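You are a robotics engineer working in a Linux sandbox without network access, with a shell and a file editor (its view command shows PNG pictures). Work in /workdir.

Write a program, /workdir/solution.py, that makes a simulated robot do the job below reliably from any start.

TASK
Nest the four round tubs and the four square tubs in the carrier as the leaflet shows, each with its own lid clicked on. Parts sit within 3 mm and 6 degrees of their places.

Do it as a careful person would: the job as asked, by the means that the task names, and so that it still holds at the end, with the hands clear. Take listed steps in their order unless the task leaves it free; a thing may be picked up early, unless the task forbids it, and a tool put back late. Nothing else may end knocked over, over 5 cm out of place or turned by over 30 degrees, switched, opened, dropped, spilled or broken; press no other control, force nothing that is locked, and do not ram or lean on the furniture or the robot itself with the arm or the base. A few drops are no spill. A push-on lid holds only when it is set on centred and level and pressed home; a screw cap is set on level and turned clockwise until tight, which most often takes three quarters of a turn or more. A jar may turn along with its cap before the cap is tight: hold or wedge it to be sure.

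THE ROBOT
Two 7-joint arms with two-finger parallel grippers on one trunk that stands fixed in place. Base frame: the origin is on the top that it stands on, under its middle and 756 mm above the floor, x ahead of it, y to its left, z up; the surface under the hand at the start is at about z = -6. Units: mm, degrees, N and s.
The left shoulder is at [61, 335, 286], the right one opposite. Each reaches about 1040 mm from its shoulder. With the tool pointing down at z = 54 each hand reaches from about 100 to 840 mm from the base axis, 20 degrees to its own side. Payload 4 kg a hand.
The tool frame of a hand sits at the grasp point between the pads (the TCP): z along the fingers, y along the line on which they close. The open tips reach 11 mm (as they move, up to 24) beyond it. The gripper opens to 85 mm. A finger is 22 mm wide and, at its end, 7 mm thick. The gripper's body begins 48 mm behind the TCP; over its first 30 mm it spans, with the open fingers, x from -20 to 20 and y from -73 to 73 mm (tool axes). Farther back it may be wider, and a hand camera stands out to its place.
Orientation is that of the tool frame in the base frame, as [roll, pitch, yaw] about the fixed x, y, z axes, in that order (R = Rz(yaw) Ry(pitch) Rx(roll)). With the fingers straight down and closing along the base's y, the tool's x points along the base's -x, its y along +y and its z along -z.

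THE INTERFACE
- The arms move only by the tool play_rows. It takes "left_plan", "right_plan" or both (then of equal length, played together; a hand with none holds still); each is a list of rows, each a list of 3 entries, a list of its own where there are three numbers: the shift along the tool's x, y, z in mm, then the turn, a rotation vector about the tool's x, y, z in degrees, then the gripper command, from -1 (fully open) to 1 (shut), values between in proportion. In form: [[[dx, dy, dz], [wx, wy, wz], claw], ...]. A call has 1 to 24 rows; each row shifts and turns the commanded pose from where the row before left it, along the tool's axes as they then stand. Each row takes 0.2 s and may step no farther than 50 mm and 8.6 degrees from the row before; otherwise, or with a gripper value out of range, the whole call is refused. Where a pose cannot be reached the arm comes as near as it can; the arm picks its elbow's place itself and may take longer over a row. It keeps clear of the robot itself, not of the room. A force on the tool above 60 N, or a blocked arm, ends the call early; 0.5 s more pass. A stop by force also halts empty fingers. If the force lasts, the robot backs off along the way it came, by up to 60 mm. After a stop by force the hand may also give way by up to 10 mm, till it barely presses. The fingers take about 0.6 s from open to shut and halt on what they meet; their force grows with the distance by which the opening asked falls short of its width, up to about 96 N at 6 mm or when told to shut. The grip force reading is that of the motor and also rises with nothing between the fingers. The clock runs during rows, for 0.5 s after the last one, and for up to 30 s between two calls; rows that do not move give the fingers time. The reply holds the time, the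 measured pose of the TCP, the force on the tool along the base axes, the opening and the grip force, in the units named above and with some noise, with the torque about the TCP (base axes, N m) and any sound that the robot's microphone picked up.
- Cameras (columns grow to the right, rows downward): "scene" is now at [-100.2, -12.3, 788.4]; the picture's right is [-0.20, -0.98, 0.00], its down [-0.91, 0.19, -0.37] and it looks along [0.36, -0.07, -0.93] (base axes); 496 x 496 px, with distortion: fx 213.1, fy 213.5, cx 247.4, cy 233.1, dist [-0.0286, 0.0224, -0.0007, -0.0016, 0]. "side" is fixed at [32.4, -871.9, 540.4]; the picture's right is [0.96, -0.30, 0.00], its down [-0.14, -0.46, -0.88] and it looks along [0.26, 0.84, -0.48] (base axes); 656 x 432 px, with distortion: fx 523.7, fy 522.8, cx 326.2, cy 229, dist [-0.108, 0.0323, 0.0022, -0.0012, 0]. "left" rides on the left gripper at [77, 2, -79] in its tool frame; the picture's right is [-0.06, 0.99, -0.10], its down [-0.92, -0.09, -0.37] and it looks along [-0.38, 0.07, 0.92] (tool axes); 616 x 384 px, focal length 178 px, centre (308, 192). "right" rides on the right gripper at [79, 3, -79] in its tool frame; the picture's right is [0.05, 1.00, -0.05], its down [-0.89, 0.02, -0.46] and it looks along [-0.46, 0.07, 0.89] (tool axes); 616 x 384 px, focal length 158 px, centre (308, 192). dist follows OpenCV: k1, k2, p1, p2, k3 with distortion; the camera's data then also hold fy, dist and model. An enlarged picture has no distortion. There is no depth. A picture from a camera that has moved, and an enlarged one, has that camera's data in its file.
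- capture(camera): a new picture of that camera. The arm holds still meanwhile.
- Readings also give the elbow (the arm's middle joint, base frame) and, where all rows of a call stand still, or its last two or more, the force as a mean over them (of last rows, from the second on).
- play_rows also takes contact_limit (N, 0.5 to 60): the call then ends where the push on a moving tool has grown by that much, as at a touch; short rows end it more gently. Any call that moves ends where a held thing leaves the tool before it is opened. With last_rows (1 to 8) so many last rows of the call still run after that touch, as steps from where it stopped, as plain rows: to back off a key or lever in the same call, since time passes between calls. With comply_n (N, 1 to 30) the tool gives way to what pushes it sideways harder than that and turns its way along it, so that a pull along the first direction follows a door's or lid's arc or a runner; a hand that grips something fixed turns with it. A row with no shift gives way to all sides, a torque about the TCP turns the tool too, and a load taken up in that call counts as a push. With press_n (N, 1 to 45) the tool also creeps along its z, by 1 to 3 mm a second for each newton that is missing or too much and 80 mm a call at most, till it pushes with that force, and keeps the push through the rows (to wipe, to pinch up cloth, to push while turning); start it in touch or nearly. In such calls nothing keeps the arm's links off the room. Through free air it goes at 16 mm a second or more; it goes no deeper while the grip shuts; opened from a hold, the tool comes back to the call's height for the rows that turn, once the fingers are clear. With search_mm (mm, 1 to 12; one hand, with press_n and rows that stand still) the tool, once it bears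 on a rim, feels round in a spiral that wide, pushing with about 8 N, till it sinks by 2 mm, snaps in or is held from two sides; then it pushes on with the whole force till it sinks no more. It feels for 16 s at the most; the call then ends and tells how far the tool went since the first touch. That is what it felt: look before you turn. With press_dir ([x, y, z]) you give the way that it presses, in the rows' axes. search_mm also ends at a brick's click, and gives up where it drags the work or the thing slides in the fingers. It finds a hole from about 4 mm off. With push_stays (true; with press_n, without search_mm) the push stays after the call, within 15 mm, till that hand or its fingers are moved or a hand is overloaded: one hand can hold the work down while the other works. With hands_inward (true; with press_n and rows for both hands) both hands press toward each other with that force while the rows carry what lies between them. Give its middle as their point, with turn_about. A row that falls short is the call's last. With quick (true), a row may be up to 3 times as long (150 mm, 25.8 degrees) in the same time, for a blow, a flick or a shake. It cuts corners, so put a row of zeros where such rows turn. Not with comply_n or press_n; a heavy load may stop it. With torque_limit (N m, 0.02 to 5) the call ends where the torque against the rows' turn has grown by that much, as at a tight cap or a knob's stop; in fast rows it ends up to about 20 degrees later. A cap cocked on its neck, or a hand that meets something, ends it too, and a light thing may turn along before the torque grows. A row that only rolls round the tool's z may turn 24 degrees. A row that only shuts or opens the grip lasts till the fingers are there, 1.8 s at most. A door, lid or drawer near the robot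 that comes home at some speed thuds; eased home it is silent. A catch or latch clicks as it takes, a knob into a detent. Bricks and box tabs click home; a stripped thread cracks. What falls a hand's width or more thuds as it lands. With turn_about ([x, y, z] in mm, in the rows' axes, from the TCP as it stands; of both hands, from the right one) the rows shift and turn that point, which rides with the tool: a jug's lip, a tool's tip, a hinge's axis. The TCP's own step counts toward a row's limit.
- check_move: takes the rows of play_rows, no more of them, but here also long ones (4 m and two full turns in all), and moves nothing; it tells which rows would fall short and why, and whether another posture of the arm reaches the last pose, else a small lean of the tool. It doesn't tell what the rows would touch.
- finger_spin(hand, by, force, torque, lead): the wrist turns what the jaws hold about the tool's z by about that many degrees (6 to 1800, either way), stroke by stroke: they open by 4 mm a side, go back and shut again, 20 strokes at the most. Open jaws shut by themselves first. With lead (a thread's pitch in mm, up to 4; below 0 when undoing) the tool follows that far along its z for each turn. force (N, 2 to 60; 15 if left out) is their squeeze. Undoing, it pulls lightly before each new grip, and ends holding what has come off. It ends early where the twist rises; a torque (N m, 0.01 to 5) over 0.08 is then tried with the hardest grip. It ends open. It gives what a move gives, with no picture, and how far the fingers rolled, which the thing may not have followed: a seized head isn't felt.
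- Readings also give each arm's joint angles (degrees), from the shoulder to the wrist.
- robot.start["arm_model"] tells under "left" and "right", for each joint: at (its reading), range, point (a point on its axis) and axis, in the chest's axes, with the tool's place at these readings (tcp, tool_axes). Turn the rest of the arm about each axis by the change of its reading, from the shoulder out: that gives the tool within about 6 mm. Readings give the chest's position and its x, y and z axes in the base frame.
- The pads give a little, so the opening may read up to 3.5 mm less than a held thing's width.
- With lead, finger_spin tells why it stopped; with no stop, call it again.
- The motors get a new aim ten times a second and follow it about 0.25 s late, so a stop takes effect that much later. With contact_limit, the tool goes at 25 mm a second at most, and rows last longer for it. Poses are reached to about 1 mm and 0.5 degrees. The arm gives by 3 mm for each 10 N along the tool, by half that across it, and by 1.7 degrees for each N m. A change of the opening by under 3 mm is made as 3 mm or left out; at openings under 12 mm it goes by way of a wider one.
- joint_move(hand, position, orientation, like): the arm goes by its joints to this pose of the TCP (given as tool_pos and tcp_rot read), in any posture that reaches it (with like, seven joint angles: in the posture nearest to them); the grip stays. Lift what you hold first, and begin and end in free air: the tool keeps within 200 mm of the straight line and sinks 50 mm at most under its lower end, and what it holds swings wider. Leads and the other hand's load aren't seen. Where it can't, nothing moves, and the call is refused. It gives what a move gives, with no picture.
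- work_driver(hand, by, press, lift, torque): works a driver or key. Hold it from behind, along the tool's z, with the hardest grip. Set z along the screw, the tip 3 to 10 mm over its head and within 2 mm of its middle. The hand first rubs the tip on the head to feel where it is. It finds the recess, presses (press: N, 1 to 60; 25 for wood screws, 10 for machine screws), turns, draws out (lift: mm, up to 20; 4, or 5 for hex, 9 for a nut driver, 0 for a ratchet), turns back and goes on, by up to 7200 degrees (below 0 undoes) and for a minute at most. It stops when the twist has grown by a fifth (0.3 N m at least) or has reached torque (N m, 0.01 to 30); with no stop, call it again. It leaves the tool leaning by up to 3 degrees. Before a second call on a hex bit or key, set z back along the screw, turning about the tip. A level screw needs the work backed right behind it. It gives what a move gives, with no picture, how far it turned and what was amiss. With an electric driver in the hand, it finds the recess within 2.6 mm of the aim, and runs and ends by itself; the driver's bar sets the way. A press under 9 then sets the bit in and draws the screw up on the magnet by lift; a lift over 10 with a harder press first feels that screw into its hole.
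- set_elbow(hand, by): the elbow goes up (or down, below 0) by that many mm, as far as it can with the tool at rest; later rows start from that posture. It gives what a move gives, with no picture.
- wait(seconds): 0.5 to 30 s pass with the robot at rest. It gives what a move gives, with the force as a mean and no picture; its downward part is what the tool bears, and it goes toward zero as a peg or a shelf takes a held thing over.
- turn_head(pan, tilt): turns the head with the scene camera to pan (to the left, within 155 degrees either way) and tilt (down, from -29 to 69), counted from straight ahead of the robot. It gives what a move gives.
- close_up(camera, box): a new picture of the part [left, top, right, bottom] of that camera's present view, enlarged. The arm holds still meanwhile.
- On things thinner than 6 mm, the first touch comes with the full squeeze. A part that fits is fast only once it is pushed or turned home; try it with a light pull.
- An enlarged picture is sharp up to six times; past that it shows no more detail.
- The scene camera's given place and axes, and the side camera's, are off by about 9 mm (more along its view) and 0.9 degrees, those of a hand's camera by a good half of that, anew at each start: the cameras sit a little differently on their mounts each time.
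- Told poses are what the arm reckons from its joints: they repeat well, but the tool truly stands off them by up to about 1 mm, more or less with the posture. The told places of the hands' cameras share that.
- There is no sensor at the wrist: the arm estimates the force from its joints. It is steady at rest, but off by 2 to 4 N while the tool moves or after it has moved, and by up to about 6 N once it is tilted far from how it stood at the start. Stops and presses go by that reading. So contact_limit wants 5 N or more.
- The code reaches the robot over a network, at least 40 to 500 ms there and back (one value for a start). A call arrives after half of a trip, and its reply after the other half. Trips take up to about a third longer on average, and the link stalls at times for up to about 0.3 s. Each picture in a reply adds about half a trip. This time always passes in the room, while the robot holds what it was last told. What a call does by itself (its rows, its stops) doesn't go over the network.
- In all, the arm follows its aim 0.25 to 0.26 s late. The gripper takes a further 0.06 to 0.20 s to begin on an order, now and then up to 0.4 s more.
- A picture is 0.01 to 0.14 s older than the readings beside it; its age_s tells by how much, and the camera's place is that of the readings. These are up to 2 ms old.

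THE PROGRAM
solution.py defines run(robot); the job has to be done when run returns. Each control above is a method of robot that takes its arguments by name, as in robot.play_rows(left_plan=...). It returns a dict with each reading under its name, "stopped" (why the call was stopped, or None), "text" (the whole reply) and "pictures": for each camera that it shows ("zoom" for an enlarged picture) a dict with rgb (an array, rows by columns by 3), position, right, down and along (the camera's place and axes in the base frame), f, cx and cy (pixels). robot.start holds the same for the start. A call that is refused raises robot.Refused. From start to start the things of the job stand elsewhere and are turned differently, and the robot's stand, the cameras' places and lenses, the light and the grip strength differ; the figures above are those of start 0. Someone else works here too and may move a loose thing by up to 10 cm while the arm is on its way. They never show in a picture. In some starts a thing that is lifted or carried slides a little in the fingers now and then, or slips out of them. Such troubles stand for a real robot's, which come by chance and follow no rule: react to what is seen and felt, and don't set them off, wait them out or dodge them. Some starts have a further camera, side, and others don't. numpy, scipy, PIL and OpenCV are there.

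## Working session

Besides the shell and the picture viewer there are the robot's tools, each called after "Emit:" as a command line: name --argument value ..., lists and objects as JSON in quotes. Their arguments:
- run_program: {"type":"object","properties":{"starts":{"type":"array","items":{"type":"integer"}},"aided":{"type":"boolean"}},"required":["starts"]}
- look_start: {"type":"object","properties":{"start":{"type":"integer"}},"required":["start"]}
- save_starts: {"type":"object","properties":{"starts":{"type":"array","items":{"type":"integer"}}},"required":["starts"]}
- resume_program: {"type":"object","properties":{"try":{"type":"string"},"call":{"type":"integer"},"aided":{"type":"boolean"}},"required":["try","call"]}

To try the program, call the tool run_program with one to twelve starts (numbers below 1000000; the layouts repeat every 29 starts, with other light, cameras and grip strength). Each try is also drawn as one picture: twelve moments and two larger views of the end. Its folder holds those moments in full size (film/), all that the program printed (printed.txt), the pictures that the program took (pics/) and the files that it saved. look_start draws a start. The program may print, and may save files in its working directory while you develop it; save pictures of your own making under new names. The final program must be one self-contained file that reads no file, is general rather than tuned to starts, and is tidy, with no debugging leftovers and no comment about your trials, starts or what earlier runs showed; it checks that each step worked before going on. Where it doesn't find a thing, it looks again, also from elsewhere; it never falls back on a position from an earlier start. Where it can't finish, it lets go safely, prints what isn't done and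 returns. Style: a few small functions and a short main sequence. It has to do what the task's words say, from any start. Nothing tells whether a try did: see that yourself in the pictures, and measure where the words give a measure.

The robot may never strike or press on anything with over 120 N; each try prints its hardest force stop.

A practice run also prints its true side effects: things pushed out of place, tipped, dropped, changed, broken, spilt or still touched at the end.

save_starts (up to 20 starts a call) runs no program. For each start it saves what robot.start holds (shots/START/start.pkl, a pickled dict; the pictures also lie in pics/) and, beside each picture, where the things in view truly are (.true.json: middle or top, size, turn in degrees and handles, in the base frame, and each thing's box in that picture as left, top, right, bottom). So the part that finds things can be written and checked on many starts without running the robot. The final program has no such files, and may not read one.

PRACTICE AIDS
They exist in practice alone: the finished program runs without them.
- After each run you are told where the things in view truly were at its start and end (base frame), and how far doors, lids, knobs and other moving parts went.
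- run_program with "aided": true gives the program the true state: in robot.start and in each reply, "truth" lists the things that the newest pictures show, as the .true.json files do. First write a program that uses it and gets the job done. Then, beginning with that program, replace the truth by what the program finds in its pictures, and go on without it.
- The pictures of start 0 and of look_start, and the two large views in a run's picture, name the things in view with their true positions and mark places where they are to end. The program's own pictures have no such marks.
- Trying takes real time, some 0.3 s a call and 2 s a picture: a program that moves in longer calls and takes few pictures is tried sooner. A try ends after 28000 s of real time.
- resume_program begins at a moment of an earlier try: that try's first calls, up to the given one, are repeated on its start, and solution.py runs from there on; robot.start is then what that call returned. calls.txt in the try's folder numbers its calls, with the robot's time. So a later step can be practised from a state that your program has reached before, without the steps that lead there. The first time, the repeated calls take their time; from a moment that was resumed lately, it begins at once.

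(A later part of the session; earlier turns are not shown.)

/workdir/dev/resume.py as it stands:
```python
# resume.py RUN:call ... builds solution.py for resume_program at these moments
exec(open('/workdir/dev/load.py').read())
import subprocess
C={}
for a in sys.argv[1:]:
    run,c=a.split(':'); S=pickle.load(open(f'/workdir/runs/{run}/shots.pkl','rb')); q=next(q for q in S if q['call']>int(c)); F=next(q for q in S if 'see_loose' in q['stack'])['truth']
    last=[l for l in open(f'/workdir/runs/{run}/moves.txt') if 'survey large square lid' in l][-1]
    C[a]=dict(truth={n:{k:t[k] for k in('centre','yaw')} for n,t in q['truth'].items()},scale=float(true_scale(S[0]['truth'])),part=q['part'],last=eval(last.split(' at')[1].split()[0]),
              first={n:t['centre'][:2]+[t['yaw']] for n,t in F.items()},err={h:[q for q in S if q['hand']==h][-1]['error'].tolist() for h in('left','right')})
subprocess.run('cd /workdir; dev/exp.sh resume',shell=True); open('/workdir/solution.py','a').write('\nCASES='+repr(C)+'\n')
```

```bash
cd /workdir && cat sol/f_job.py
```

```text
# ---------------------------------------------------------------- handling things

ATTEMPTS = 6
LEEWAYS = (0.7, 0.7, 0.8, 0.9, 1.1, 1.4, 1.8)  # how far a part may stay off its place, from try to try
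FILLED_LEEWAYS = (0.9, 1.2, 1.5, 1.8, 2.1)
HAIR = 0.8
MEETING = (430.0, 0.0, 330.0)  # where one hand passes a lid to the other


class Job(Lookout):
    def deepest(self, part, tool, opening):
        """The lowest TCP height at which the fingers' links clear the large tub's rim."""
        outer = self.walls_around(tool, part)
        if not outer:
            return -np.inf
        return outer.top[2] + tip_beyond(opening) - np.interp(outer.room(LINK_WIDE) - opening / 2, *LINK_PROFILE)

    def loosen(self, arm, part):
        """Frees the fingers from a part. Opened wide about the tiny lid's knob, they would hold the small tub."""
        outer = self.walls_around(part.pose)
        if outer and type(part) is Lid and part.level == TINY:
            arm.jaws(0.45 * KNOB * part.scale + 0.55 * self.tubs[2 * SMALL + outer.square].touching)
        else:
            arm.jaws(part.loose)

    def grasp(self, arm, part, heading, lean=0.0):
        """From above the part, takes hold of it."""
        grip = part.grip(part.pose, heading, lean)
        above = shift(*part.pose[:3, 2] * (part.bite_at(lean) + 5)) @ grip
        arm.lower_freely(above)
        arm.settle(above, within=0.6)
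        grip = at_height(grip, max(grip[2, 3], self.deepest(part, grip, max(arm.opening, part.holding))))
        arm.lower_freely(grip)
        arm.settle(grip, within=0.7)
        arm.jaws(part.holding)
        if not part.is_held_at(arm.width):
            self.loosen(arm, part)
            raise NoHold("the fingers find no hold")
        arm.load, arm.held = part, inverse(arm.pose) @ part.pose
        arm.held[1, 3] = (inverse(grip) @ part.pose)[1, 3] + arm.squint

    def let_go(self, arm):
        part, arm.load = arm.load, None
        self.loosen(arm, part)
        arm.line(shift(*20 * part.pose[:3, 2]) @ arm.pose, step=10.0)
        part.pose = levelled(part.pose)

    def pick_up(self, arm, part, heading, lean):
        def above(height):
            return shift(0, 0, height) @ part.grip(part.pose, yaw_of(part.pose) + turn_in_hand, lean)

        turn_in_hand = heading - yaw_of(part.pose)
        self.loosen(arm, part)
        self.go(arm, above(HOVER))
        self.see_loose(arm, part)
        for _ in range(3):
            arm.lower_freely(above(28))
            if self.see_loose(arm, part) < 2:
                break
        self.grasp(arm, part, yaw_of(part.pose) + turn_in_hand, lean)
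        arm.lift(15)
        arm.rise(self.cruise(part))
        self.see_held(arm)

    @staticmethod
    def goal_for(arm, pose):
        """Where the tool is when its load is at a pose."""
        return arm.load.turned_like(pose, arm.pose @ arm.held) @ inverse(arm.held)

    def set_down(self, arm, goal):
        """Lowers the load as deep as the hand fits, and lines it up a hair above its goal."""
        goal = at_height(goal, max(goal[2, 3] + HAIR, self.deepest(arm.load, goal, arm.opening)))
        arm.lower_freely(at_height(arm.pose, goal[2, 3] + 4))
        arm.lower(goal, step=2.0)
        arm.settle(at_height(goal, max(goal[2, 3], arm.pose[2, 3])))

    def set_on_rim(self, arm, goal):
        """Lowers the held lid over its tub's rim. Where it catches, it is tried a little to each side."""
        arm.lower_freely(at_height(arm.pose, goal[2, 3] + 10))
        for side in [np.zeros(3), *1.1 * outline(1, 1, 1, 5)[1]]:
            arm.settle(shift(*side + 9 * UP) @ goal)
            arm.lower(shift(*side + 2 * UP) @ goal, step=3.0)
            if arm.pose[2, 3] < goal[2, 3] + 3.8:
                return
            note("caught", arm.pose[:3, 3] - goal[:3, 3])
            arm.lift(4)
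        raise Trouble("it does not go over the rim")

    def click_on(self, arm, goal):
        """Sets the held lid on its tub and presses it home. The fingers may slide down the knob in that."""
        clicks = arm.clicks
        self.set_on_rim(arm, goal)
        if arm.clicks == clicks:
            arm.press_until_click(lowest=goal[2, 3] - 9)
        note("down", arm.load.name, arm.pose[:3, 3] - goal[:3, 3])
        if arm.clicks == clicks:
            raise Trouble("it does not click")

    def line_up(self, arm):
        """Lifts a held part that stands in its nest by a hair, and brings it to its place."""
        goal = at_height(self.goal_for(arm, self.place_of(arm.load)), arm.pose[2, 3] + HAIR)
        arm.lift(HAIR + 0.7)
        arm.settle(goal)

    def put_aside(self, arm, spot, heading, lean):
        self.go(arm, shift(0, 0, HOVER) @ arm.load.grip(spot, heading, lean))
        self.see_held(arm)
        goal = self.goal_for(arm, spot)
        arm.lower_freely(shift(0, 0, 4) @ goal)
        arm.lower(shift(0, 0, -4 if isinstance(arm.load, Lid) else -0.5) @ goal, step=2.0)
        self.let_go(arm)

    def peer(self, arm, part, heading, lean=0.0):
        """Brings the camera above the part's nest and measures it."""
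        self.go(arm, self.over_nest(arm, self.place_of(part), heading, lean, arm.load)[0])
        self.see_nest(arm, part)

    def put_in(self, arm, heading, lean):
        """Brings the load down the middle of the tub around its place, then onto its place."""
        part = arm.load
        self.peer(arm, part, heading, lean)
        self.see_held(arm)
        place, outer = self.place_of(part), self.tubs[part.square]
        mouth = self.carrier.top[2] if part is outer else outer.top[2]
        shaft = place if part.level == LARGE else self.in_view(part)[part.level - 1].pose
        shaft = part.turned_like(shaft, part.grip(shaft, heading, lean) @ arm.held)
        self.go(arm, at_height(shaft, mouth + 15) @ inverse(arm.held))
        self.check_nest(arm, part)
        self.see_held(arm)
        arm.settle(self.goal_for(arm, at_height(shaft, mouth + 4)), within=0.7)
        if isinstance(part, Lid):
            self.click_on(arm, self.goal_for(arm, place))
            self.nested.append(part)
            self.line_up(arm)
        else:
            self.set_down(arm, self.goal_for(arm, place))
            self.nested.append(part)
        self.let_go(arm)

    def astray(self, part):
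        """How far a nested part is off its place. Three degrees count as a millimetre."""
        error = inverse(part.turned_like(self.place_of(part), part.pose)) @ part.pose
        note("error", part.name, error[:2, 3], yaw_of(error))
        return max(np.linalg.norm(error[:2, 3]), abs(yaw_of(error)) / 3)

    def shift_over(self, arm, part, lean):
        heading = self.best_heading(arm, part, part.pose, lean, in_nest=True)[1]
        self.loosen(arm, part)
        self.go(arm, shift(0, 0, 105 - part.rise - part.height) @ part.grip(part.pose, heading, lean))
        self.grasp(arm, part, heading, lean)
        self.line_up(arm)
        self.let_go(arm)

    def nudge(self, arm, tub):
        """Pushes a nested tub from inside with the finger tips, which straddle the knob of a lid within it."""
        def tool(pose, heading):
            return tool_pose(apply(pose, tub.height * tub.scale * UP), heading, beyond=tip_beyond(opening) - 4)

        place, opening = self.place_of(tub), 0 if tub.level == TINY else KNOB * tub.scale + 7
        way = (place - tub.pose)[:3, 3]
        heading = min(tub.headings(tub.pose), key=lambda heading: (
            self.awkwardness(arm, tool(place, heading), place) == np.inf, -abs(tool(place, heading)[:3, 0] @ way)))
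        start = tool(tub.pose, heading)
        ahead, slack = start[:3, 0] @ way, tub.room(opening + 2 * PAD_THICK) - PAD_WIDE / 2
        arm.jaws(opening)
        self.go(arm, shift(0, 0, 70) @ start)
        arm.settle(shift(0, 0, 62) @ start)
        arm.lower(start)
        down = arm.pose
        arm.line(down @ shift(ahead + np.sign(ahead) * slack, 0, 0), step=2.0)
        arm.line(down)

    def holdable(self, part):
        """The hand does not get deep enough to hold a nested tiny tub, nor a tub with a lid in it."""
        lidded = any(isinstance(other, Lid) and other.square == part.square for other in self.nested)
        return isinstance(part, Lid) or not (part.level == TINY or lidded)

    def centre(self, part):
        """Looks at the nest with the part in it, and corrects what sits off, from the outside in.

        A tub is given more leeway once it has others in it, because these creep a little whenever it is moved.
        """
        arm, lean, heading = self.stance(part)
        self.peer(arm, part, heading, lean)
        around = self.in_view(part)[1:-1]
        for leeway in FILLED_LEEWAYS if isinstance(part, Lid) and part.level != TINY else LEEWAYS:
            worst = next((tub for tub in around if self.holdable(tub) and self.astray(tub) > leeway + 0.5), part)
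            if self.astray(worst) <= leeway + (0 if self.holdable(worst) else 0.5):
                break
            if self.holdable(worst):
                self.shift_over(arm, worst, lean)
                meant, sideways = worst.pose, arm.pose[:3, 1]
                self.peer(arm, part, heading, lean)
                arm.squint += np.clip((worst.pose - meant)[:3, 3] @ sideways, -1, 1) / 2
            else:
                self.nudge(arm, worst)
                self.peer(arm, part, heading, lean)
        if self.astray(part) > 2.5:
            raise Trouble("it stays off its place")
        if around and isinstance(part, Lid):
            around[-1].core = ((part.pose - around[-1].pose)[:2, 3] + part.tub.core) / 2

    def carry(self, part):
        """Carries a part to its nest or, where one arm can't do that, to a spot on the way."""
        move = self.plan(part)
        if move is None:
            raise Failure(f"no hand gets the {part.name} to its place")
        note("move", part.name, move.cost, move.arm.name, move.lean, move.take_heading, move.put_heading, move.spot is not None)
        self.make_room(move.arm, [part.pose, self.place_of(part) if move.spot is None else move.spot])
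        self.limber_up(move.arm)
        self.pick_up(move.arm, part, move.take_heading, move.lean)
        if move.spot is None:
            self.put_in(move.arm, move.put_heading, move.lean)
        else:
            self.put_aside(move.arm, move.spot, move.put_heading, move.lean)

    def turn_over(self, lid):
        """Takes a lid that stands on its knob, and passes it to the other hand, which sets it down the right way up."""
        overturned = Overturned(lid, self.walls_around(lid.pose))
        options = [(*self.best_heading(arm, overturned, overturned.pose, lean), arm, lean)
                   for arm, lean in itertools.product(self.arms, LEANS)]
        cost, heading, giver, lean = min(options, key=lambda option: option[0] + abs(option[3]))
        if cost == np.inf:
            raise Trouble("no hand gets hold of it")
        note("turn over", lid.name, giver.name, lean, heading)
        taker, meeting = self.other(giver), shift(*MEETING) @ turn(x=-90 * np.sign(giver.shoulder[1]))
        self.rest_arms(giver, taker)
        self.pick_up(giver, overturned, heading, lean)
        self.rest_arms(giver, taker)
        giver.travel(overturned.grip(meeting, 0, lean), self.cruise())
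        lid.pose = meeting @ shift(0, 0, lid.height * lid.scale) @ turn(x=180)
        taker.jaws(lid.loose)
        taker.travel(lid.grip(lid.pose, 0) @ shift(0, 0, -HOVER), self.cruise())
        self.grasp(taker, lid, 0)
        self.let_go(giver)
        self.rest_arms(giver, taker)
        self.empty_hand(taker)

    def empty_hand(self, arm):
        """Lets go of a nested part, and puts any other back on a tray."""
        if arm.load in self.nested:
            self.let_go(arm)
        elif arm.load:
            arm.rise(self.cruise(arm.load))
            self.see_held(arm)
            lean = np.degrees(np.arcsin(arm.held[0, 2]))
            options = [(*self.best_heading(arm, arm.load, spot, lean), spot) for spot in self.free_spots(arm.load)]
            cost, heading, spot = min(options, key=lambda option: option[0] + apart(option[2], arm.pose) / 100,
                                      default=(np.inf, None, None))
            if cost == np.inf:
                raise Failure(f"there is no room to set the {arm.load.name} down")
            self.put_aside(arm, spot, heading, lean)

    def is_in_nest(self, part):
        """Looks whether a part sits in its nest."""
        arm, lean, heading = self.stance(part)
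        place = self.place_of(part)
        self.go(arm, self.over_nest(arm, place, heading, lean, None)[0])
        pose = self.find_nested(arm.look(apply(place, part.height * UP), 75), part, place)
        if pose is not None:
            part.pose = pose
        return pose is not None

    def take_stock(self, part):
        """After a mishap, empties the hands and finds the carrier and the part. A lid counts only if it has clicked."""
        for arm in self.arms:
            persist(part.name, lambda: self.empty_hand(arm))
        if part not in self.nested:
            part.pose = at_height(levelled(part.pose), self.table)
        self.seek_carrier()
        near = apart(part.pose, self.place_of(part)) < 25
        counts = near and (isinstance(part, Tub) or part in self.nested) and self.is_in_nest(part)
        self.nested = [other for other in self.nested if other is not part] + ([part] if counts else [])
        if not counts:
            self.seek(part)
        if isinstance(part, Lid) and part.level != LARGE and apart(part.pose, part.tub.pose) > 70:
            self.centre(part.tub)

    def fit(self, part):
        while part not in self.nested:
            try:
                self.carry(part)
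            except NoHold:
                self.turn_over(part)
        self.centre(part)
        self.done.append(part)

    def next_part(self):
        """The leaflet's steps take a round and a square part each; of the two, the easier one goes first."""
        first = len(self.done) // 2 * 2
        pair = [part for part in self.parts[first:first + 2] if part not in self.done]
        return min(pair, key=lambda part: getattr(self.plan(part), "cost", np.inf))

    def clear_hands(self):
        """Sets down whatever is still held, and lifts both hands away."""
        for arm in self.arms:
            with suppress(Trouble, Failure):
                self.empty_hand(arm)
            with suppress(Trouble):
                if arm.load and arm.feel_down(arm.within_reach(at_height(arm.pose, self.table))):
                    self.let_go(arm)
                arm.rise(self.table + 260)


def persist(name, step, recover=lambda: None):
    """Does a step; after a mishap it recovers and begins the step anew."""
    for attempt in range(ATTEMPTS):
        try:
            if attempt:
                recover()
            return step()
        except Trouble as trouble:
            print(f"{name}: {trouble}")
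            note("TROUBLE", name, trouble)
    raise Failure(f"{name}: too many mishaps")


def run(robot):
    job = Job(robot)
    try:
        for arm in job.arms:
            arm.jaws(0)
        persist("calibration", job.calibrate_cameras)
        persist("survey", job.survey)
        while len(job.done) < len(job.parts):
            part = job.next_part()
            persist(part.name, lambda: job.fit(part), lambda: job.take_stock(part))
    except (Failure, robot.Refused) as failure:
        print(f"Stopped, {failure}. Not done:", ", ".join(part.name for part in job.parts if part not in job.done))
    job.clear_hands()
```

```bash
cd /workdir && sed -i 's/def _run(robot)/def run(robot)/' exp/resume.py && python3 dev/resume.py 024_start40:664 022_start12:993 022_start9:570 && cat dev/hook.py dev/exp.sh && tail -c 600 solution.py
```

```text
built resume

# ================= development recorder (never part of the final program)
import pickle as _pickle, time as _time, traceback as _tb, sys as _sys
class _Rec:
    def __init__(s,robot):
        s._r=robot; s.start=robot.start; s.Refused=robot.Refused; s.shots=[]; s.last=dict(robot.start); s.truth={t['name']:t for t in robot.start.get('truth',[])}; s.n=0; s.log=open('moves.txt','w')
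    def __getattr__(s,name):
        f=getattr(s._r,name)
        def call(**k):
            r=f(**k); s.n+=1
            st=[]; fr=_sys._getframe(1); part=None
            while fr and fr.f_code.co_name!='run':
                st.append(fr.f_code.co_name)
                if part is None and hasattr(fr.f_locals.get('part'),'name'): part=fr.f_locals['part'].name
                fr=fr.f_back
            if 'truth' in r: s.truth.update({t['name']:t for t in r['truth']})
            if 'time_s' in r:
                s.last=r
                h=k.get('hand') or ('left' if 'left_plan' in k else 'right')
                extra=[l for l in r['text'].split('\n') if not l.startswith(('left_','right_','chest','head','time','left joints','right joints'))]
                extra=[e.replace("the force on the tool changed by as much as was asked; the commanded pose now lies on the row's line, as far along as the tool got",'CONTACT') for e in extra]
                t=s.truth.get(part)
                line=f"{s.n} {r['time_s']} {h[0]} {'<'.join(x for x in st if x not in('play','follow'))[:50]} {r[h+'_tool_pos']} {r[h+'_tcp_rot']} F{r[h+'_wrist_force']} w{r[h+'_gripper_width']} ez{r[h+'_elbow'][2]:.0f} q {'/'.join('%.0f'%q for q in r[h+'_joint angles'])} {(t['centre'],t['yaw'],t['tilt']) if t else ''} {extra or ''}".replace(', ',',').replace('.0,',',')
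                print(line,file=s.log,flush=True)
                if any('CONTACT' not in e and e not in('heard: snap','heard: thud') and 'mean' not in e and 'stops so far' not in e for e in extra): s.bang=getattr(s,'__dict__').get('bang',0)+1; s.bang<5 and print('!',s.n,h[0],st[2:4],str(extra)[-110:])
            for key,p in r.get('pictures',{}).items():
                q={a:b for a,b in p.items() if a!='rgb'}; q['png']=cv2.imencode('.png',p['rgb'])[1]; h=k.get('camera'); q['hand']=h; q['call']=s.n; q['stack']=st; q['part']=part
                if h in('left','right'): q['tp']=s.last[h+'_tool_pos']; q['trot']=s.last[h+'_tcp_rot']; q['width']=s.last[h+'_gripper_width']
                q['truth']=dict(s.truth); q['error']=getattr(_sys._getframe(1).f_locals.get('self'),'camera_error',np.zeros(6)).copy()
                s.shots.append(q)
            return r
        return call
def note(*a):
    out=[]; th=None; pose=None
    for x in a:
        if isinstance(x,Thing): th=x; pose=x.pose; out.append(x.name)
        elif isinstance(x,np.ndarray) and x.shape==(4,4): pose=x
        elif isinstance(x,np.ndarray): out.append(str(np.round(x,1).tolist()).replace(' ',''))
        elif isinstance(x,(float,np.floating)): out.append('%.2f'%x)
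        else: out.append(str(x))
    if th is not None and pose is not None:
        t=_R.truth.get('tub carrier' if th.name=='carrier' else th.name); c=apply(pose,UP*th.height*th.scale/2)
        out.append('at'+str(np.round(c,1).tolist()).replace(' ',''))
        if t: out.append('ERR'+str(np.round(c-t['centre'],1).tolist()).replace(' ','')+(' a%.1f'%wrap(yaw_of(pose)-t['yaw'],th.period) if th.period else '')+(' TILT%s'%t['tilt'] if t['tilt'] else ''))
    line=f'{_R.n} '+' '.join(out); print('#',line,file=_R.log,flush=True)
_run=run
def run(robot):
    global _R
    _R=_Rec(robot); t0=_time.time(); c0=_time.process_time()
    try: _run(_R)
    except Exception: print(_tb.format_exc()); raise
    finally:
        if _R.truth:
            T=_R.truth; c=T['tub carrier']; P=upright(*c['centre'][:2],c['foot_top_z'][0],c['yaw']); sc=c['size'][0]/228; out=[]
            for sq in (0,1):
                for th in [x for lv in range(4) for x in (Tub(lv,sq),Lid(Tub(lv,sq)))]:
                    t=T.get(th.name)
                    if t:
                        e=apply(inverse(P),t['centre'])-np.array([58 if sq else -58,0,4.8+th.rise+th.height/2])*sc; a=wrap(t['yaw']-c['yaw'],90)*sq
                        out.append('%.1f'%np.hypot(*e[:2])+('z%.0f'%e[2] if abs(e[2])>1.4 else '')+('a%.0f'%a if abs(a)>2 else ''))
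            print('END',' '.join(out))
        _pickle.dump(_R.shots,open('shots.pkl','wb')); print('real %.0f cpu %.0f pics %d'%(_time.time()-t0,_time.process_time()-c0,len(_R.shots)))
#!/bin/sh
cd /workdir; cat sol/*.py exp/base.py exp/$1.py dev/hook.py > solution.py; python3 -m py_compile solution.py && echo built $1
[454.0, -142.0, -68.0], 'tiny round lid': [389.0, -356.0, -50.0], 'small round lid': [210.0, 337.0, 63.0], 'medium round lid': [365.0, -281.0, 11.0], 'large round lid': [479.0, -281.0, -23.0], 'tiny square lid': [283.0, -363.0, -3.0], 'small square lid': [270.0, -284.0, 106.0], 'medium square lid': [306.0, 354.0, -90.0]}, 'err': {'left': [1.883230110925655, -0.9090327886670356, -1.6175331018363046, 0.08420967796608075, -0.24713308573981363, -0.7304447795277896], 'right': [2.496286483247048, -2.168800335354328, 9.610347283660294, 0.027460273934466057, 0.4445156988061661, 0.2626346926161028]}}}
```

Emit:
resume_program --try "024_start40" --call 665 --aided true

```text
start 40: the program ran to its end; ended at 1410 s after 326 calls; force stops 0; side effects: nest square medium lid on the floor; picture: runs/026_start40/film.png
truly, at the start (base frame, mm): tub carrier middle [348.0, 14.0, 8.0], turned -90.0 degrees; tiny round tub middle [312.0, 440.0, 30.0], turned 117.0 degrees; small round tub middle [445.0, -173.0, 39.0], turned -76.0 degrees; medium round tub middle [365.0, -175.0, 48.0], turned 140.0 degrees; large round tub middle [243.0, 237.0, 57.0], turned 46.0 degrees; tiny square tub middle [357.0, -374.0, 30.0], turned 102.0 degrees; small square tub middle [418.0, 233.0, 39.0], turned -61.0 degrees; medium square tub middle [330.0, 242.0, 48.0], turned 1.0 degrees; large square tub middle [244.0, -194.0, 57.0], turned -15.0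 degrees; tiny round lid middle [440.0, -343.0, 27.0], turned 44.0 degrees; small round lid middle [452.0, -259.0, 27.0], turned 155.0 degrees; medium round lid middle [343.0, 331.0, 27.0], turned 1.0 degrees; large round lid middle [226.0, -323.0, 27.0], turned 156.0 degrees; tiny square lid middle [412.0, 435.0, 27.0], turned -99.0 degrees; small square lid middle [429.0, 334.0, 27.0], turned -122.0 degrees; medium square lid middle [348.0, -292.0, 27.0], turned -173.0 degrees
truly, at the end (base frame, mm): tub carrier middle [348.0, 14.0, 8.0], turned -90.0 degrees; small round tub middle [348.0, 69.0, 28.0], turned -16.0 degrees; medium round tub middle [349.0, 69.0, 34.0], turned 170.0 degrees; large round tub middle [349.0, 69.0, 41.0], turned 31.0 degrees; tiny square tub middle [348.0, -39.0, 22.0], turned 90.0 degrees; small square tub middle [348.0, -40.0, 28.0], turned -180.0 degrees; medium square tub middle [348.0, -40.0, 34.0], turned -90.0 degrees; large square tub middle [349.0, -40.0, 41.0], turned 0.0 degrees; tiny round lid middle [349.0, 70.0, 38.0], turned 43.0 degrees; small round lid middle [348.0, 69.0, 53.0], turned 169.0 degrees; medium round lid middle [343.0, 331.0, 27.0], turned 1.0 degrees; large round lid middle [226.0, -323.0, 27.0], turned 156.0 degrees; tiny square lid middle [348.0, -39.0, 38.0], turned -90.0 degrees; small square lid middle [348.0, -40.0, 53.0], turned -180.0 degrees; medium square lid middle [54.0, 353.0, -743.0], turned 57.0 degrees; large square lid middle [218.0, 364.0, 27.0], turned -102.0 degrees
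medium square lid: resumed
! 60 r ['line', 'settle'] r as the arm can: row 1 (row 1: joint 4 at its end (1 is at the shoulder); short by 10.0 mm and 0.0 degrees)']
! 61 r ['line', 'settle'] r as the arm can: row 1 (row 1: joint 4 at its end (1 is at the shoulder); short by 31.0 mm and 0.0 degrees)']
! 62 r ['line', 'settle'] r as the arm can: row 1 (row 1: joint 4 at its end (1 is at the shoulder); short by 30.0 mm and 0.0 degrees)']
! 63 r ['line', 'settle'] r as the arm can: row 1 (row 1: joint 4 at its end (1 is at the shoulder); short by 29.0 mm and 0.0 degrees)']
medium square lid: the right hand does not get to its place
medium square lid: the right hand does not get to its place
medium square lid: the right hand was stopped in row 18 (right hand): the arm was blocked (upper arm on something outside); the commanded pose is now the measured one
medium square lid: it slipped out of the fingers
Stopped the medium square lid is lost
END 1.1 410.0z-57 1.1 262.6z-41 0.6 0.6 1.9 1.9 1.1 424.8z-57a-12 0.4 491.2z-811a-33 0.4 0.4 1.4 1.4
real 621 cpu 84 pics 78
```

```bash
cd /workdir && grep '^#' runs/026_start40/moves.txt | cut -c1-200 | head -70
```

```text
# 2 TROUBLE medium square lid resumed
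# 4 seek carrier 0.37 at[347.1,14.1,8.0] ERR[-0.9,0.1,-0.0] a0.0
# 10 seek medium square lid 0.53 71.16 at[372.5,-101.1,27.9] ERR[-2.5,-8.1,-2.1] a0.6 TILT110
# 18 seek2 medium square lid 0.50 71.17 at[374.6,-103.6,35.4] ERR[-0.4,-10.6,5.4] a-0.2 TILT110
# 18 move medium square lid 37.49 right 32 269.83 104.00 True
# 26 see medium square lid 0.57 at[373.9,-104.3,35.2] ERR[-1.1,-11.3,5.2] a-0.1 TILT110
# 28 see medium square lid 0.58 at[374.1,-104.2,35.4] ERR[-0.9,-11.2,5.4] a0.0 TILT110
# 35 turn over medium square lid right 32 270.04
# 45 see medium square lid 0.56 at[374.1,-94.2,31.5] ERR[-0.9,-1.2,1.5] a-0.0 TILT110
# 47 see medium square lid 0.54 at[374.1,-93.9,31.6] ERR[-0.9,-0.9,1.6] a0.1 TILT110
# 53 held medium square lid 0.59 0.58 70.02 [-0.3,0.6,-0.2] at[374.2,-93.3,140.0] ERR[-0.8,-0.3,1.0] a-0.1 TILT110
# 66 TROUBLE medium square lid the right hand does not get to its place
# 67 held medium square lid 0.73 0.73 89.57 [-0.2,0.5,0.6] at[455.2,-3.1,332.1] ERR[-1.8,-0.1,1.1] a43.9 TILT90
# 73 held medium square lid 0.76 0.75 0.82 [0.5,0.3,-1.8] at[417.6,233.4,75.0] ERR[-1.4,0.4,2.0] a-0.5 TILT179
# 82 seek carrier 0.43 at[347.5,14.3,8.0] ERR[-0.5,0.3,-0.0] a0.0
# 98 TROUBLE medium square lid the right hand does not get to its place
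# 101 seek carrier 0.45 at[347.0,14.4,8.0] ERR[-1.0,0.4,-0.0] a0.0
# 118 seek medium square lid 0.63 0.00 at[420.1,235.6,36.4] ERR[0.1,2.6,9.4] a-0.4 TILT180
# 126 seek2 medium square lid 0.69 0.00 at[418.9,233.5,39.7] ERR[-1.1,0.5,12.7] a-0.5 TILT180
# 129 nest large square tub 0.72 -0.17 resid [-0.3,0.9] at[347.7,-39.7,40.8] ERR[-1.3,0.3,-0.2] a0.1
# 129 nest medium square tub 0.65 0.83 resid [-0.3,2.2] at[347.8,-38.4,34.5] ERR[-1.2,0.6,0.5] a0.1
# 129 error medium square tub [-1.3,0.0] 0.03
# 139 nest large square tub 0.75 -0.06 resid [0.3,0.1] at[348.0,-39.6,40.8] ERR[-1.0,0.4,-0.2] a0.1
# 139 nest medium square tub 0.67 0.88 resid [0.1,-1.5] at[347.9,-39.9,34.5] ERR[-0.1,0.1,0.5] a0.4
# 139 error medium square tub [0.3,-0.1] 0.34
# 139 error medium square tub [0.3,-0.1] 0.34
# 139 move medium square lid 1.46 left 0 29.53 -89.59 False
# 144 see medium square lid 0.75 at[418.9,233.2,39.5] ERR[-1.1,0.2,12.5] a-0.5 TILT180
# 146 see medium square lid 0.70 at[418.9,233.1,39.0] ERR[-1.1,0.1,12.0] a-0.5 TILT180
# 150 turn over medium square lid left 0 29.51
# 160 see medium square lid 0.83 at[419.1,233.1,28.5] ERR[-0.9,0.1,1.5] a-0.5 TILT180
# 162 see medium square lid 0.75 at[418.5,232.9,28.3] ERR[-1.5,-0.1,1.3] a-0.5 TILT180
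# 168 held medium square lid 0.74 0.76 1.09 [-0.7,0.2,0.4] at[418.1,232.7,133.4] ERR[-1.9,-0.3,0.4] a-0.5 TILT180
# 176 TROUBLE medium square lid the right hand was stopped in row 18 (right hand): the arm was blocked (upper arm on something outside); the commanded pose is now the measured one
# 177 held medium square lid 0.64 0.70 88.57 [-0.2,-0.4,0.5] at[430.1,10.3,330.6] ERR[-1.9,-0.7,0.6] a28.0 TILT91
# 183 held medium square lid 0.77 0.84 1.43 [-0.6,-0.1,-0.0] at[417.9,232.5,77.6] ERR[-2.1,-0.5,0.6] a0.3 TILT179
# 190 seek carrier 0.42 at[347.4,14.4,8.0] ERR[-0.6,0.4,-0.0] a0.0
# 192 seek medium square lid 0.48 0.00 at[418.7,234.8,39.3] ERR[-1.3,0.8,12.3] a0.0 TILT180
# 200 seek2 medium square lid 0.69 0.00 at[418.9,234.2,39.7] ERR[-1.1,0.2,12.7] a0.0 TILT180
# 203 nest large square tub 0.73 -0.17 resid [-0.4,-0.2] at[347.9,-39.8,40.8] ERR[-1.1,0.2,-0.2] a0.1
# 203 nest medium square tub 0.67 0.88 resid [-0.4,-0.2] at[347.8,-40.1,34.5] ERR[-0.2,-0.1,0.5] a0.4
# 203 error medium square tub [0.3,-0.1] 0.32
# 203 error medium square tub [0.3,-0.1] 0.32
# 203 move medium square lid 1.46 left 0 29.03 -89.63 False
# 208 see medium square lid 0.75 at[419.1,233.9,39.2] ERR[-0.9,-0.1,12.2] a0.0 TILT180
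# 210 see medium square lid 0.70 at[419.1,234.0,39.3] ERR[-0.9,-0.0,12.3] a-0.0 TILT180
# 214 turn over medium square lid left 0 28.97
# 224 see medium square lid 0.82 at[418.9,233.9,28.4] ERR[-1.1,-0.1,1.4] a0.0 TILT180
# 226 see medium square lid 0.75 at[418.9,233.7,28.4] ERR[-1.1,-0.3,1.4] a-0.0 TILT180
# 232 held medium square lid 0.81 0.75 0.47 [-0.5,0.1,-0.8] at[418.7,233.5,132.0] ERR[-1.3,-0.5,0.0] a-0.1 TILT180
# 234 TROUBLE medium square lid it slipped out of the fingers
# 237 seek carrier 0.42 at[347.4,14.3,8.0] ERR[-0.6,0.3,-0.0] a-0.0
```

View /workdir/runs/026_start40/film.png

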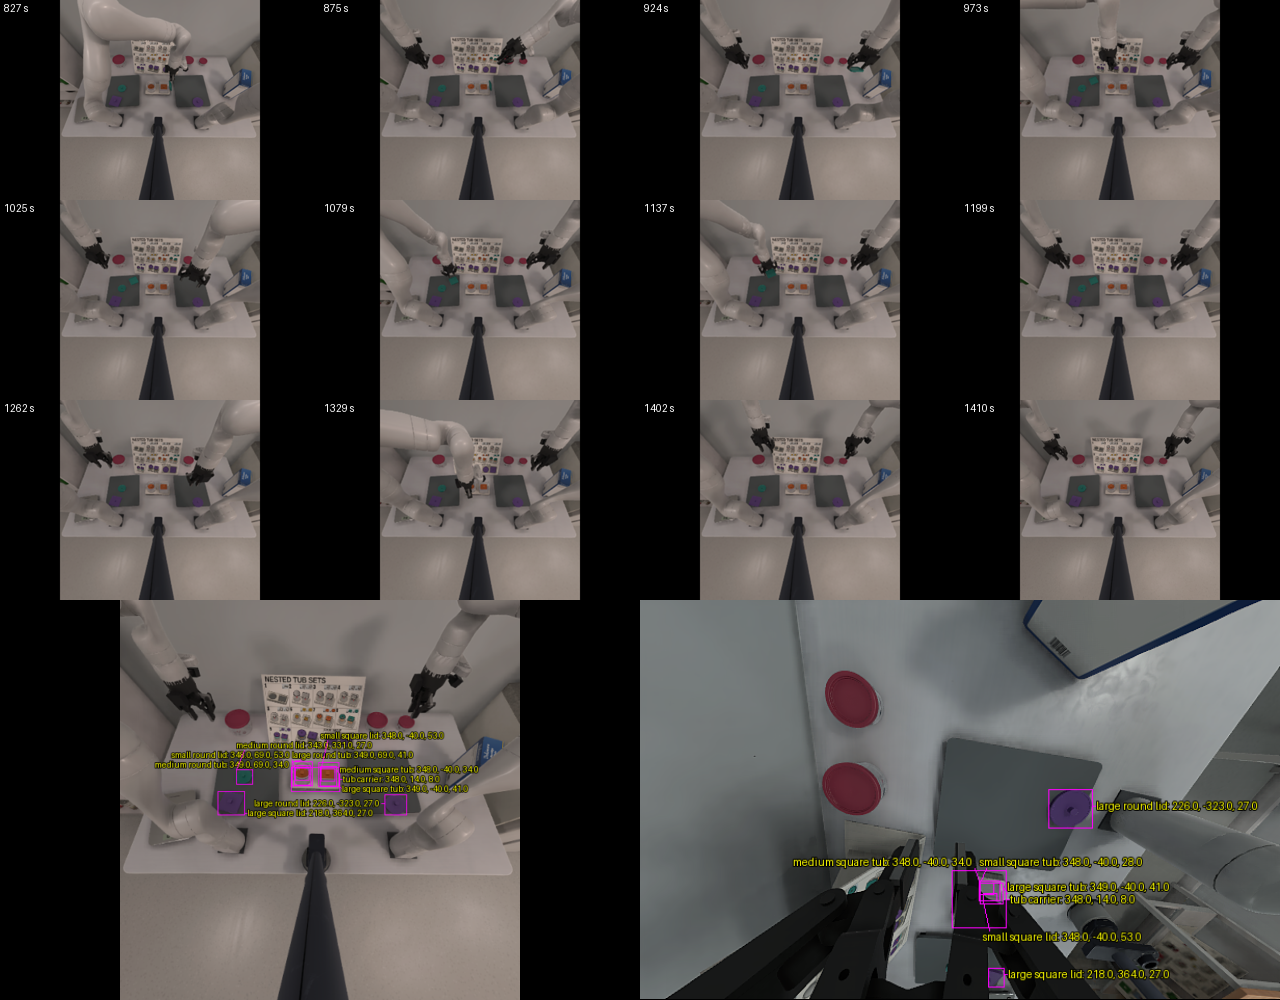

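```bash
cd /workdir && grep -v '^#' runs/026_start40/moves.txt | awk '($1>=50 && $1<=68)||($1>=82 && $1<=100)||($1>=166 && $1<=180)||($1>=228&&$1<=236)' | cut -c1-330
```

```text
50 915.3 r jaws<grasp<pick_up<turn_over<fit<step<persist [374,-109.6,44.8] [-179.6,38.8,-89.8] F[0.6,0.1,1.1] w72.4 ez596 q -2/43/-10/132/-87/32/-9 ([375,-93,30.0],-180,110) 
51 916.3 r line<lift<pick_up<turn_over<fit<step<persist [373.8,-109.2,59.9] [-179.6,38.8,-89.8] F[0.9,-0.8,-0.2] w72.4 ez609 q -2/40/-10/132/-83/33/-14 ([374,-93,45.0],-180,110) 
52 917.8 r line<rise<pick_up<turn_over<fit<step<persist [374.3,-109.6,153.4] [-179.5,38.8,-89.7] F[0.7,0.4,-0.4] w72.4 ez672 q 1/24/-5/129/-62/42/-43 ([375,-93,139.0],-180,110) 
54 920.0 r line<rise<travel<go<rest_arms<turn_over<fit<step<p [374.7,-109.8,329.6] [-180,38.8,-89.8] F[1.4,0.4,0.4] w72.4 ez705 q 3/4/-2/111/-42/68/-77 ([375,-93,315.0],-180,110) 
55 924.0 r travel<go<rest_arms<turn_over<fit<step<persist [320.5,-330,330.0] [-179.9,-0.1,0.0] F[0.7,0,-1.9] w72.4 ez704 q -1/-6/-0/108/-0/78/0 ([317,-330,308.0],-90,149) 
56 924.7 r unwind<rest_arms<turn_over<fit<step<persist [320.7,-329.6,329.8] [-179.9,-0.1,0.0] F[0.8,0.1,-1.9] w72.4 ez704 q -1/-6/-0/108/-0/78/0 ([317,-330,308.0],-90,149) 
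57 925.5 l travel<go<rest_arms<turn_over<fit<step<persist [320,330.3,330.2] [-179.8,0.3,0.2] F[-1.1,-0.8,1.5] w6.0 ez704 q -0/-6/0/108/0/78/-0 ([317,-330,309.0],-90,149) 
58 926.3 l unwind<rest_arms<turn_over<fit<step<persist [320,330.3,330.2] [-179.8,0.3,0.2] F[-1.1,-0.7,1.5] w6.0 ez704 q -0/-6/0/108/0/78/-0 ([317,-330,309.0],-90,149) 
59 930.6 r travel<turn_over<fit<step<persist [465.7,-20.6,329.7] [-90,0,-32.0] F[2.2,0.6,1.4] w72.4 ez643 q 9/32/-2/144/-133/86/88 ([475,0,330.0],-123,90) 
60 932.0 r line<settle<travel<turn_over<fit<step<persist [453.7,-22.6,331.3] [-90,0,-32.1] F[2.2,0.3,1.2] w72.4 ez620 q -16/38/-38/145/-138/73/104 ([463,-3,331.0],-126,90) ['right hand out of reach,approached as far as the arm can: row 1 (row 1: joint 4 at its end (1 is at the shoulder); short by 10.0 mm and 0.0 degrees)']
61 933.0 r line<settle<travel<turn_over<fit<step<persist [452.5,-23.1,331.4] [-90,0,-32.0] F[2.3,0.2,1.5] w72.4 ez600 q -23/42/-48/145/-142/68/111 ([462,-3,331.0],-124,90) ['right hand out of reach,approached as far as the arm can: row 1 (row 1: joint 4 at its end (1 is at the shoulder); short by 31.0 mm and 0.0 degrees)']
62 934.1 r line<settle<travel<turn_over<fit<step<persist [451.7,-23.6,330.9] [-90.1,0,-32.0] F[3.2,0.7,0.9] w72.4 ez569 q -29/48/-58/145/-146/62/120 ([461,-3,330.0],-126,90) ['right hand out of reach,approached as far as the arm can: row 1 (row 1: joint 4 at its end (1 is at the shoulder); short by 30.0 mm and 0.0 degrees)']
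63 935.2 r line<settle<travel<turn_over<fit<step<persist [450.5,-23.7,331.3] [-90,-0.1,-32.0] F[2.6,0.2,2.0] w72.4 ez532 q -33/55/-67/145/-152/58/130 ([460,-3,331.0],-123,90) ['right hand out of reach,approached as far as the arm can: row 1 (row 1: joint 4 at its end (1 is at the shoulder); short by 29.0 mm and 0.0 degrees)']
64 936.6 r line<settle<travel<turn_over<fit<step<persist [450.3,-23.7,331.6] [-90,-0.1,-32.0] F[2.1,0,1.3] w72.4 ez471 q -35/65/-78/145/-163/53/145 ([460,-3,331.0],-125,90) ['right hand out of reach,approached as far as the arm can: row 1 (row 1: joint 4 at its end (1 is at the shoulder); short by 28.0 mm and 0.0 degrees)']
65 938.1 r line<settle<travel<turn_over<fit<step<persist [449.2,-23.2,331.6] [-90,-0.1,-31.6] F[3,0.5,2.2] w72.4 ez399 q -36/75/-88/145/-175/50/162 ([458,-3,331.0],-122,90) ['right hand out of reach,approached as far as the arm can: row 1 (row 1: joint 4,5 at its end (1 is at the shoulder); short by 27.0 mm and 0.0 degrees)']
66 938.9 r line<settle<travel<turn_over<fit<step<persist [448.3,-23.2,331.6] [-90,-0.1,-31.5] F[3.2,0.2,2.5] w72.4 ez399 q -36/75/-87/145/-175/50/162 ([457,-3,331.0],-117,90) ['right hand out of reach,approached as far as the arm can: row 1 (row 1: joint 4,5 at its end (1 is at the shoulder); short by 27.0 mm and 1.0 degrees)']
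68 941.5 l travel<make_room<go<put_aside<empty_hand<<lambda>< [243.5,514.2,329.9] [179.7,0,45.0] F[-1,-0.1,0.8] w6.0 ez703 q -20/-8/22/109/3/78/-4 ([457,-3,331.0],-119,90) 
83 973.3 l line<rise<travel<make_room<go<look_down<overviews< [313.5,51.5,331.5] [179.9,0,-47.6] F[-1.2,-1.8,0.9] w6.0 ez692 q 6/16/-54/90/13/80/-14 ([420,233,27.0],-60,180) 
84 975.7 l travel<make_room<go<look_down<overviews<seek<take_ [321.2,330.1,329.1] [-179.9,-0.2,-0.4] F[-0.9,-0.5,1.1] w6.0 ez704 q -31/-7/-27/108/-3/78/6 ([420,233,27.0],-60,180) 
85 977.9 l unwind<make_room<go<look_down<overviews<seek<take_ [321.1,330.3,328.9] [-180,-0.2,-0.4] F[-0.8,-0.5,1.0] w6.0 ez704 q -2/-6/-1/108/-0/78/1 ([420,233,27.0],-60,180) 
86 981.5 r travel<go<look_down<overviews<seek<take_stock<<lam [422.2,-240.9,327.1] [-179.9,0.5,75.8] F[0.6,0.1,-1.5] w83.6 ez489 q 149/-62/56/94/-125/-118/175 ([420,233,27.0],-60,180) ['right hand out of reach,approached as far as the arm can: row 14 (row 14: joint 6,7 at its end (1 is at the shoulder); short by 3.0 mm and 2.0 d
87 982.5 r line<settle<travel<go<look_down<overviews<seek<tak [429.7,-234.7,266.0] [179.9,0,81.0] F[0.7,-0.3,0.1] w83.6 ez430 q 151/-71/56/102/-118/-117/175 ([420,233,27.0],-60,180) 
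89 986.0 r travel<go<look_down<overviews<seek<take_stock<<lam [237.1,-232.2,267.0] [179.6,-0.2,66.1] F[-0.4,-0.7,-2.2] w83.6 ez549 q 140/-52/46/126/-145/-94/142 ([420,233,27.0],-60,180) 
91 989.8 r travel<go<look_down<overviews<seek<take_stock<<lam [252.6,-386.1,266.9] [-179.6,-0.5,77.4] F[-2,1,-1.3] w83.6 ez456 q 114/-67/36/126/-145/-111/174 ([420,233,27.0],-60,180) ["right hand out of reach,approached as far as the arm can: row 5 (row 5: the arm would meet the robot's body; short by 9.0 mm and 1.0 degrees)"]
92 990.5 r line<settle<travel<go<look_down<overviews<seek<tak [252.5,-385.9,266.9] [-179.6,-0.2,77.5] F[-1.9,1,-1.5] w83.6 ez458 q 114/-66/36/126/-145/-111/174 ([420,233,27.0],-60,180) ["right hand out of reach,approached as far as the arm can: row 1 (row 1: the arm would meet the robot's body; short by 29.0 mm and 2.0 degrees)"
93 991.3 r line<settle<travel<go<look_down<overviews<seek<tak [252.5,-385.9,266.9] [-179.6,-0.2,77.4] F[-1.9,0.8,-1.4] w83.6 ez458 q 114/-66/36/126/-145/-111/174 ([420,233,27.0],-60,180) ["right hand out of reach,approached as far as the arm can: row 1 (row 1: the arm would meet the robot's body; short by 29.0 mm and 2.0 degrees
94 992.1 r line<settle<travel<go<look_down<overviews<seek<tak [252.5,-385.9,266.9] [-179.6,-0.2,77.4] F[-1.9,0.8,-1.4] w83.6 ez457 q 114/-66/36/126/-145/-111/174 ([420,233,27.0],-60,180) ["right hand out of reach,approached as far as the arm can: row 1 (row 1: the arm would meet the robot's body; short by 29.0 mm and 2.0 degrees
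95 992.9 r line<settle<travel<go<look_down<overviews<seek<tak [252.5,-385.9,266.9] [-179.6,-0.2,77.4] F[-1.9,0.8,-1.4] w83.6 ez457 q 114/-66/36/126/-145/-111/174 ([420,233,27.0],-60,180) ["right hand out of reach,approached as far as the arm can: row 1 (row 1: the arm would meet the robot's body; short by 29.0 mm and 2.0 degrees
96 993.6 r line<settle<travel<go<look_down<overviews<seek<tak [252.5,-385.9,266.9] [-179.6,-0.2,77.4] F[-2,0.8,-1.3] w83.6 ez457 q 114/-66/36/126/-145/-111/174 ([420,233,27.0],-60,180) ["right hand out of reach,approached as far as the arm can: row 1 (row 1: the arm would meet the robot's body; short by 29.0 mm and 2.0 degrees)"
97 994.4 r line<settle<travel<go<look_down<overviews<seek<tak [252.5,-385.9,266.9] [-179.6,-0.2,77.4] F[-1.9,0.8,-1.3] w83.6 ez457 q 114/-66/36/126/-145/-111/174 ([420,233,27.0],-60,180) ["right hand out of reach,approached as far as the arm can: row 1 (row 1: the arm would meet the robot's body; short by 29.0 mm and 2.0 degrees
98 995.2 r line<settle<travel<go<look_down<overviews<seek<tak [252.5,-385.9,266.9] [-179.6,-0.2,77.4] F[-2,0.8,-1.4] w83.6 ez457 q 114/-66/36/126/-145/-111/174 ([420,233,27.0],-60,180) ["right hand out of reach,approached as far as the arm can: row 1 (row 1: the arm would meet the robot's body; short by 29.0 mm and 2.0 degrees)"
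99 998.4 l travel<go<look_down<seek_carrier<take_stock<<lambd [314,52,328.9] [-179.8,0,-47.7] F[-0.7,0.2,0.8] w6.0 ez699 q 25/11/-27/91/5/79/-6 ([420,233,27.0],-60,180) 
100 1000.1 l line<settle<travel<go<look_down<seek_carrier<take_ [313.5,50.2,267.0] [179.9,-0.1,-47.7] F[-0.9,0.2,0.6] w6.0 ez695 q 26/14/-27/100/7/68/-7 ([420,233,27.0],-60,180) 
166 1107.5 l line<lift<pick_up<turn_over<fit<step<persist [418.5,232.2,64.1] [179.6,0,29.5] F[-0.6,-0.5,0.1] w72.4 ez647 q 11/31/-6/120/5/29/-50 ([420,233,42.0],-60,180) 
167 1108.8 l line<rise<pick_up<turn_over<fit<step<persist [418.5,232.6,153.9] [179.6,0,29.5] F[-0.7,0,0.7] w72.4 ez681 q 9/20/-7/114/3/46/-48 ([420,233,133.0],-60,180) 
169 1111.6 l line<rise<travel<go<rest_arms<turn_over<fit<step<p [419.7,231.4,328.9] [179.7,0,29.5] F[-1.5,-0.1,1.1] w72.4 ez702 q 9/9/-7/93/1/78/-46 ([421,232,307.0],-60,180) 
170 1113.5 l travel<go<rest_arms<turn_over<fit<step<persist [319.3,330.3,329.5] [-179.9,-0.1,0.0] F[0.3,-0.7,1.2] w72.4 ez704 q -1/-7/-0/108/0/78/0 ([321,330,308.0],-90,179) 
171 1115.1 l unwind<rest_arms<turn_over<fit<step<persist [319.5,330,329.3] [-179.9,-0.1,0.0] F[-0.1,-0.5,1.1] w72.4 ez704 q -0/-7/-0/108/0/78/0 ([321,330,308.0],-90,179) 
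172 1115.9 r travel<go<rest_arms<turn_over<fit<step<persist [320.4,-329.6,331.0] [-179.9,-0.1,-0.1] F[0.2,1.2,-1.1] w83.6 ez597 q 109/-43/55/110/-146/-97/122 ([321,330,308.0],-90,179) 
173 1116.7 r unwind<rest_arms<turn_over<fit<step<persist [320.5,-329.6,331.5] [180,-0.1,-0.1] F[0.3,0.9,-2.0] w83.6 ez601 q 108/-42/55/109/-146/-97/123 ([321,330,308.0],-90,179) 
174 1120.9 l travel<turn_over<fit<step<persist [430.3,31.4,330.2] [89.8,-0.2,0.0] F[-0.6,0.9,-1.0] w72.4 ez621 q -6/37/-5/121/-88/88/68 ([432,10,330.0],-123,90) 
175 1122.2 r jaws<turn_over<fit<step<persist [320.4,-329.5,331.5] [-179.9,-0.1,-0.1] F[0.3,0.9,-1.7] w25.6 ez601 q 108/-42/55/109/-146/-97/123 ([432,10,330.0],-118,91) 
176 1126.5 r travel<turn_over<fit<step<persist [421.2,-83.9,331.6] [-98.1,-1.3,-0.1] F[2.9,1.4,1.8] w26.0 ez270 q 126/-93/70/122/-138/-34/129 ([432,11,330.0],-118,91) ['the right upper arm leant on something,up to 52 N','hardest press of base,trunk or arm so far: 44 N','stops so far: 1','stopped in row 18 (right hand): the arm w
178 1130.5 r travel<make_room<go<put_aside<empty_hand<<lambda>< [321.5,-331.3,332.3] [-179.9,0.1,0.4] F[0.3,2.1,-1.6] w25.6 ez599 q 108/-43/55/109/-146/-97/124 ([432,10,330.0],-117,91) ['the right upper arm leant on something,up to 14 N','hardest press of base,trunk or arm so far: 44 N','stops so far: 1']
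179 1131.3 r unwind<make_room<go<put_aside<empty_hand<<lambda>< [322,-331.1,332.6] [-179.9,0.2,0.4] F[0.1,2.2,-1.6] w25.6 ez602 q 108/-42/56/109/-146/-97/124 ([432,10,330.0],-118,91) ['hardest press of base,trunk or arm so far: 44 N','stops so far: 1']
180 1135.6 l travel<go<put_aside<empty_hand<<lambda><persist<ta [417.8,233.3,331.2] [-179.6,-0.3,28.9] F[-0.7,-0.4,1.4] w72.4 ez702 q 15/8/-0/93/1/79/-44 ([419,234,310.0],-61,179) ['hardest press of base,trunk or arm so far: 44 N','stops so far: 1']
228 1213.3 l line<lower<feel_down<lower_freely<grasp<pick_up<tu [419.2,233.4,49.6] [179.8,0.1,29.0] F[0.4,-0.4,1.5] w83.6 ez639 q 11/33/-5/120/6/27/-49 ([420,234,27.0],-61,180) ['hardest press of base,trunk or arm so far: 44 N','stops so far: 1']
229 1214.5 l jaws<grasp<pick_up<turn_over<fit<step<persist [419.1,233.3,49.7] [179.8,0.1,29.0] F[0.5,-0.6,2.2] w72.4 ez639 q 11/33/-5/120/6/27/-49 ([420,234,28.0],-61,180) ['hardest press of base,trunk or arm so far: 44 N','stops so far: 1']
230 1215.5 l line<lift<pick_up<turn_over<fit<step<persist [418.8,233.8,64.5] [179.8,0.1,29.0] F[0.2,-1,1.2] w72.4 ez647 q 11/31/-5/119/5/30/-49 ([420,234,42.0],-61,180) ['hardest press of base,trunk or arm so far: 44 N','stops so far: 1']
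231 1216.8 l line<rise<pick_up<turn_over<fit<step<persist [419.2,233.5,154.1] [179.8,0.3,29.0] F[-0.6,0.8,0.5] w72.4 ez680 q 9/20/-7/113/3/46/-47 ([420,234,132.0],-61,180) ['hardest press of base,trunk or arm so far: 44 N','stops so far: 1']
233 1219.0 l line<rise<travel<go<rest_arms<turn_over<fit<step<p [418.4,233,329.9] [179.8,0.2,29.0] F[-0.8,-0.7,1.1] w72.4 ez702 q 9/9/-7/92/1/79/-45 ([419,233,308.0],-61,180) ['hardest press of base,trunk or arm so far: 44 N','stops so far: 1']
234 1220.8 l travel<go<rest_arms<turn_over<fit<step<persist [319.5,331,329.6] [179.6,-0.1,0.0] F[-0.9,-0.6,0.7] w57.6 ez704 q -1/-7/0/108/-0/78/1 ([130,228,50.0],-168,72) ['heard: thud','hardest press of base,trunk or arm so far: 44 N','stops so far: 1','stopped in row 6 (left hand): the held thing left the tool; the commanded p
235 1224.0 l travel<go<look_down<seek_carrier<take_stock<<lambd [313.4,51.4,329.6] [-179.8,0.1,-47.7] F[-1.5,0.3,1.9] w57.6 ez699 q 26/11/-26/91/5/79/-5 ([54,353,-743.0],57,179) ['heard: thud','hardest press of base,trunk or arm so far: 44 N','stops so far: 1']
236 1225.7 l line<settle<travel<go<look_down<seek_carrier<take_ [314.5,50.8,266.6] [179.8,-0.2,-47.6] F[-0.8,-0.7,1.2] w57.6 ez695 q 27/14/-26/100/6/68/-6 ([54,353,-743.0],57,180) ['hardest press of base,trunk or arm so far: 44 N','stops so far: 1']
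```

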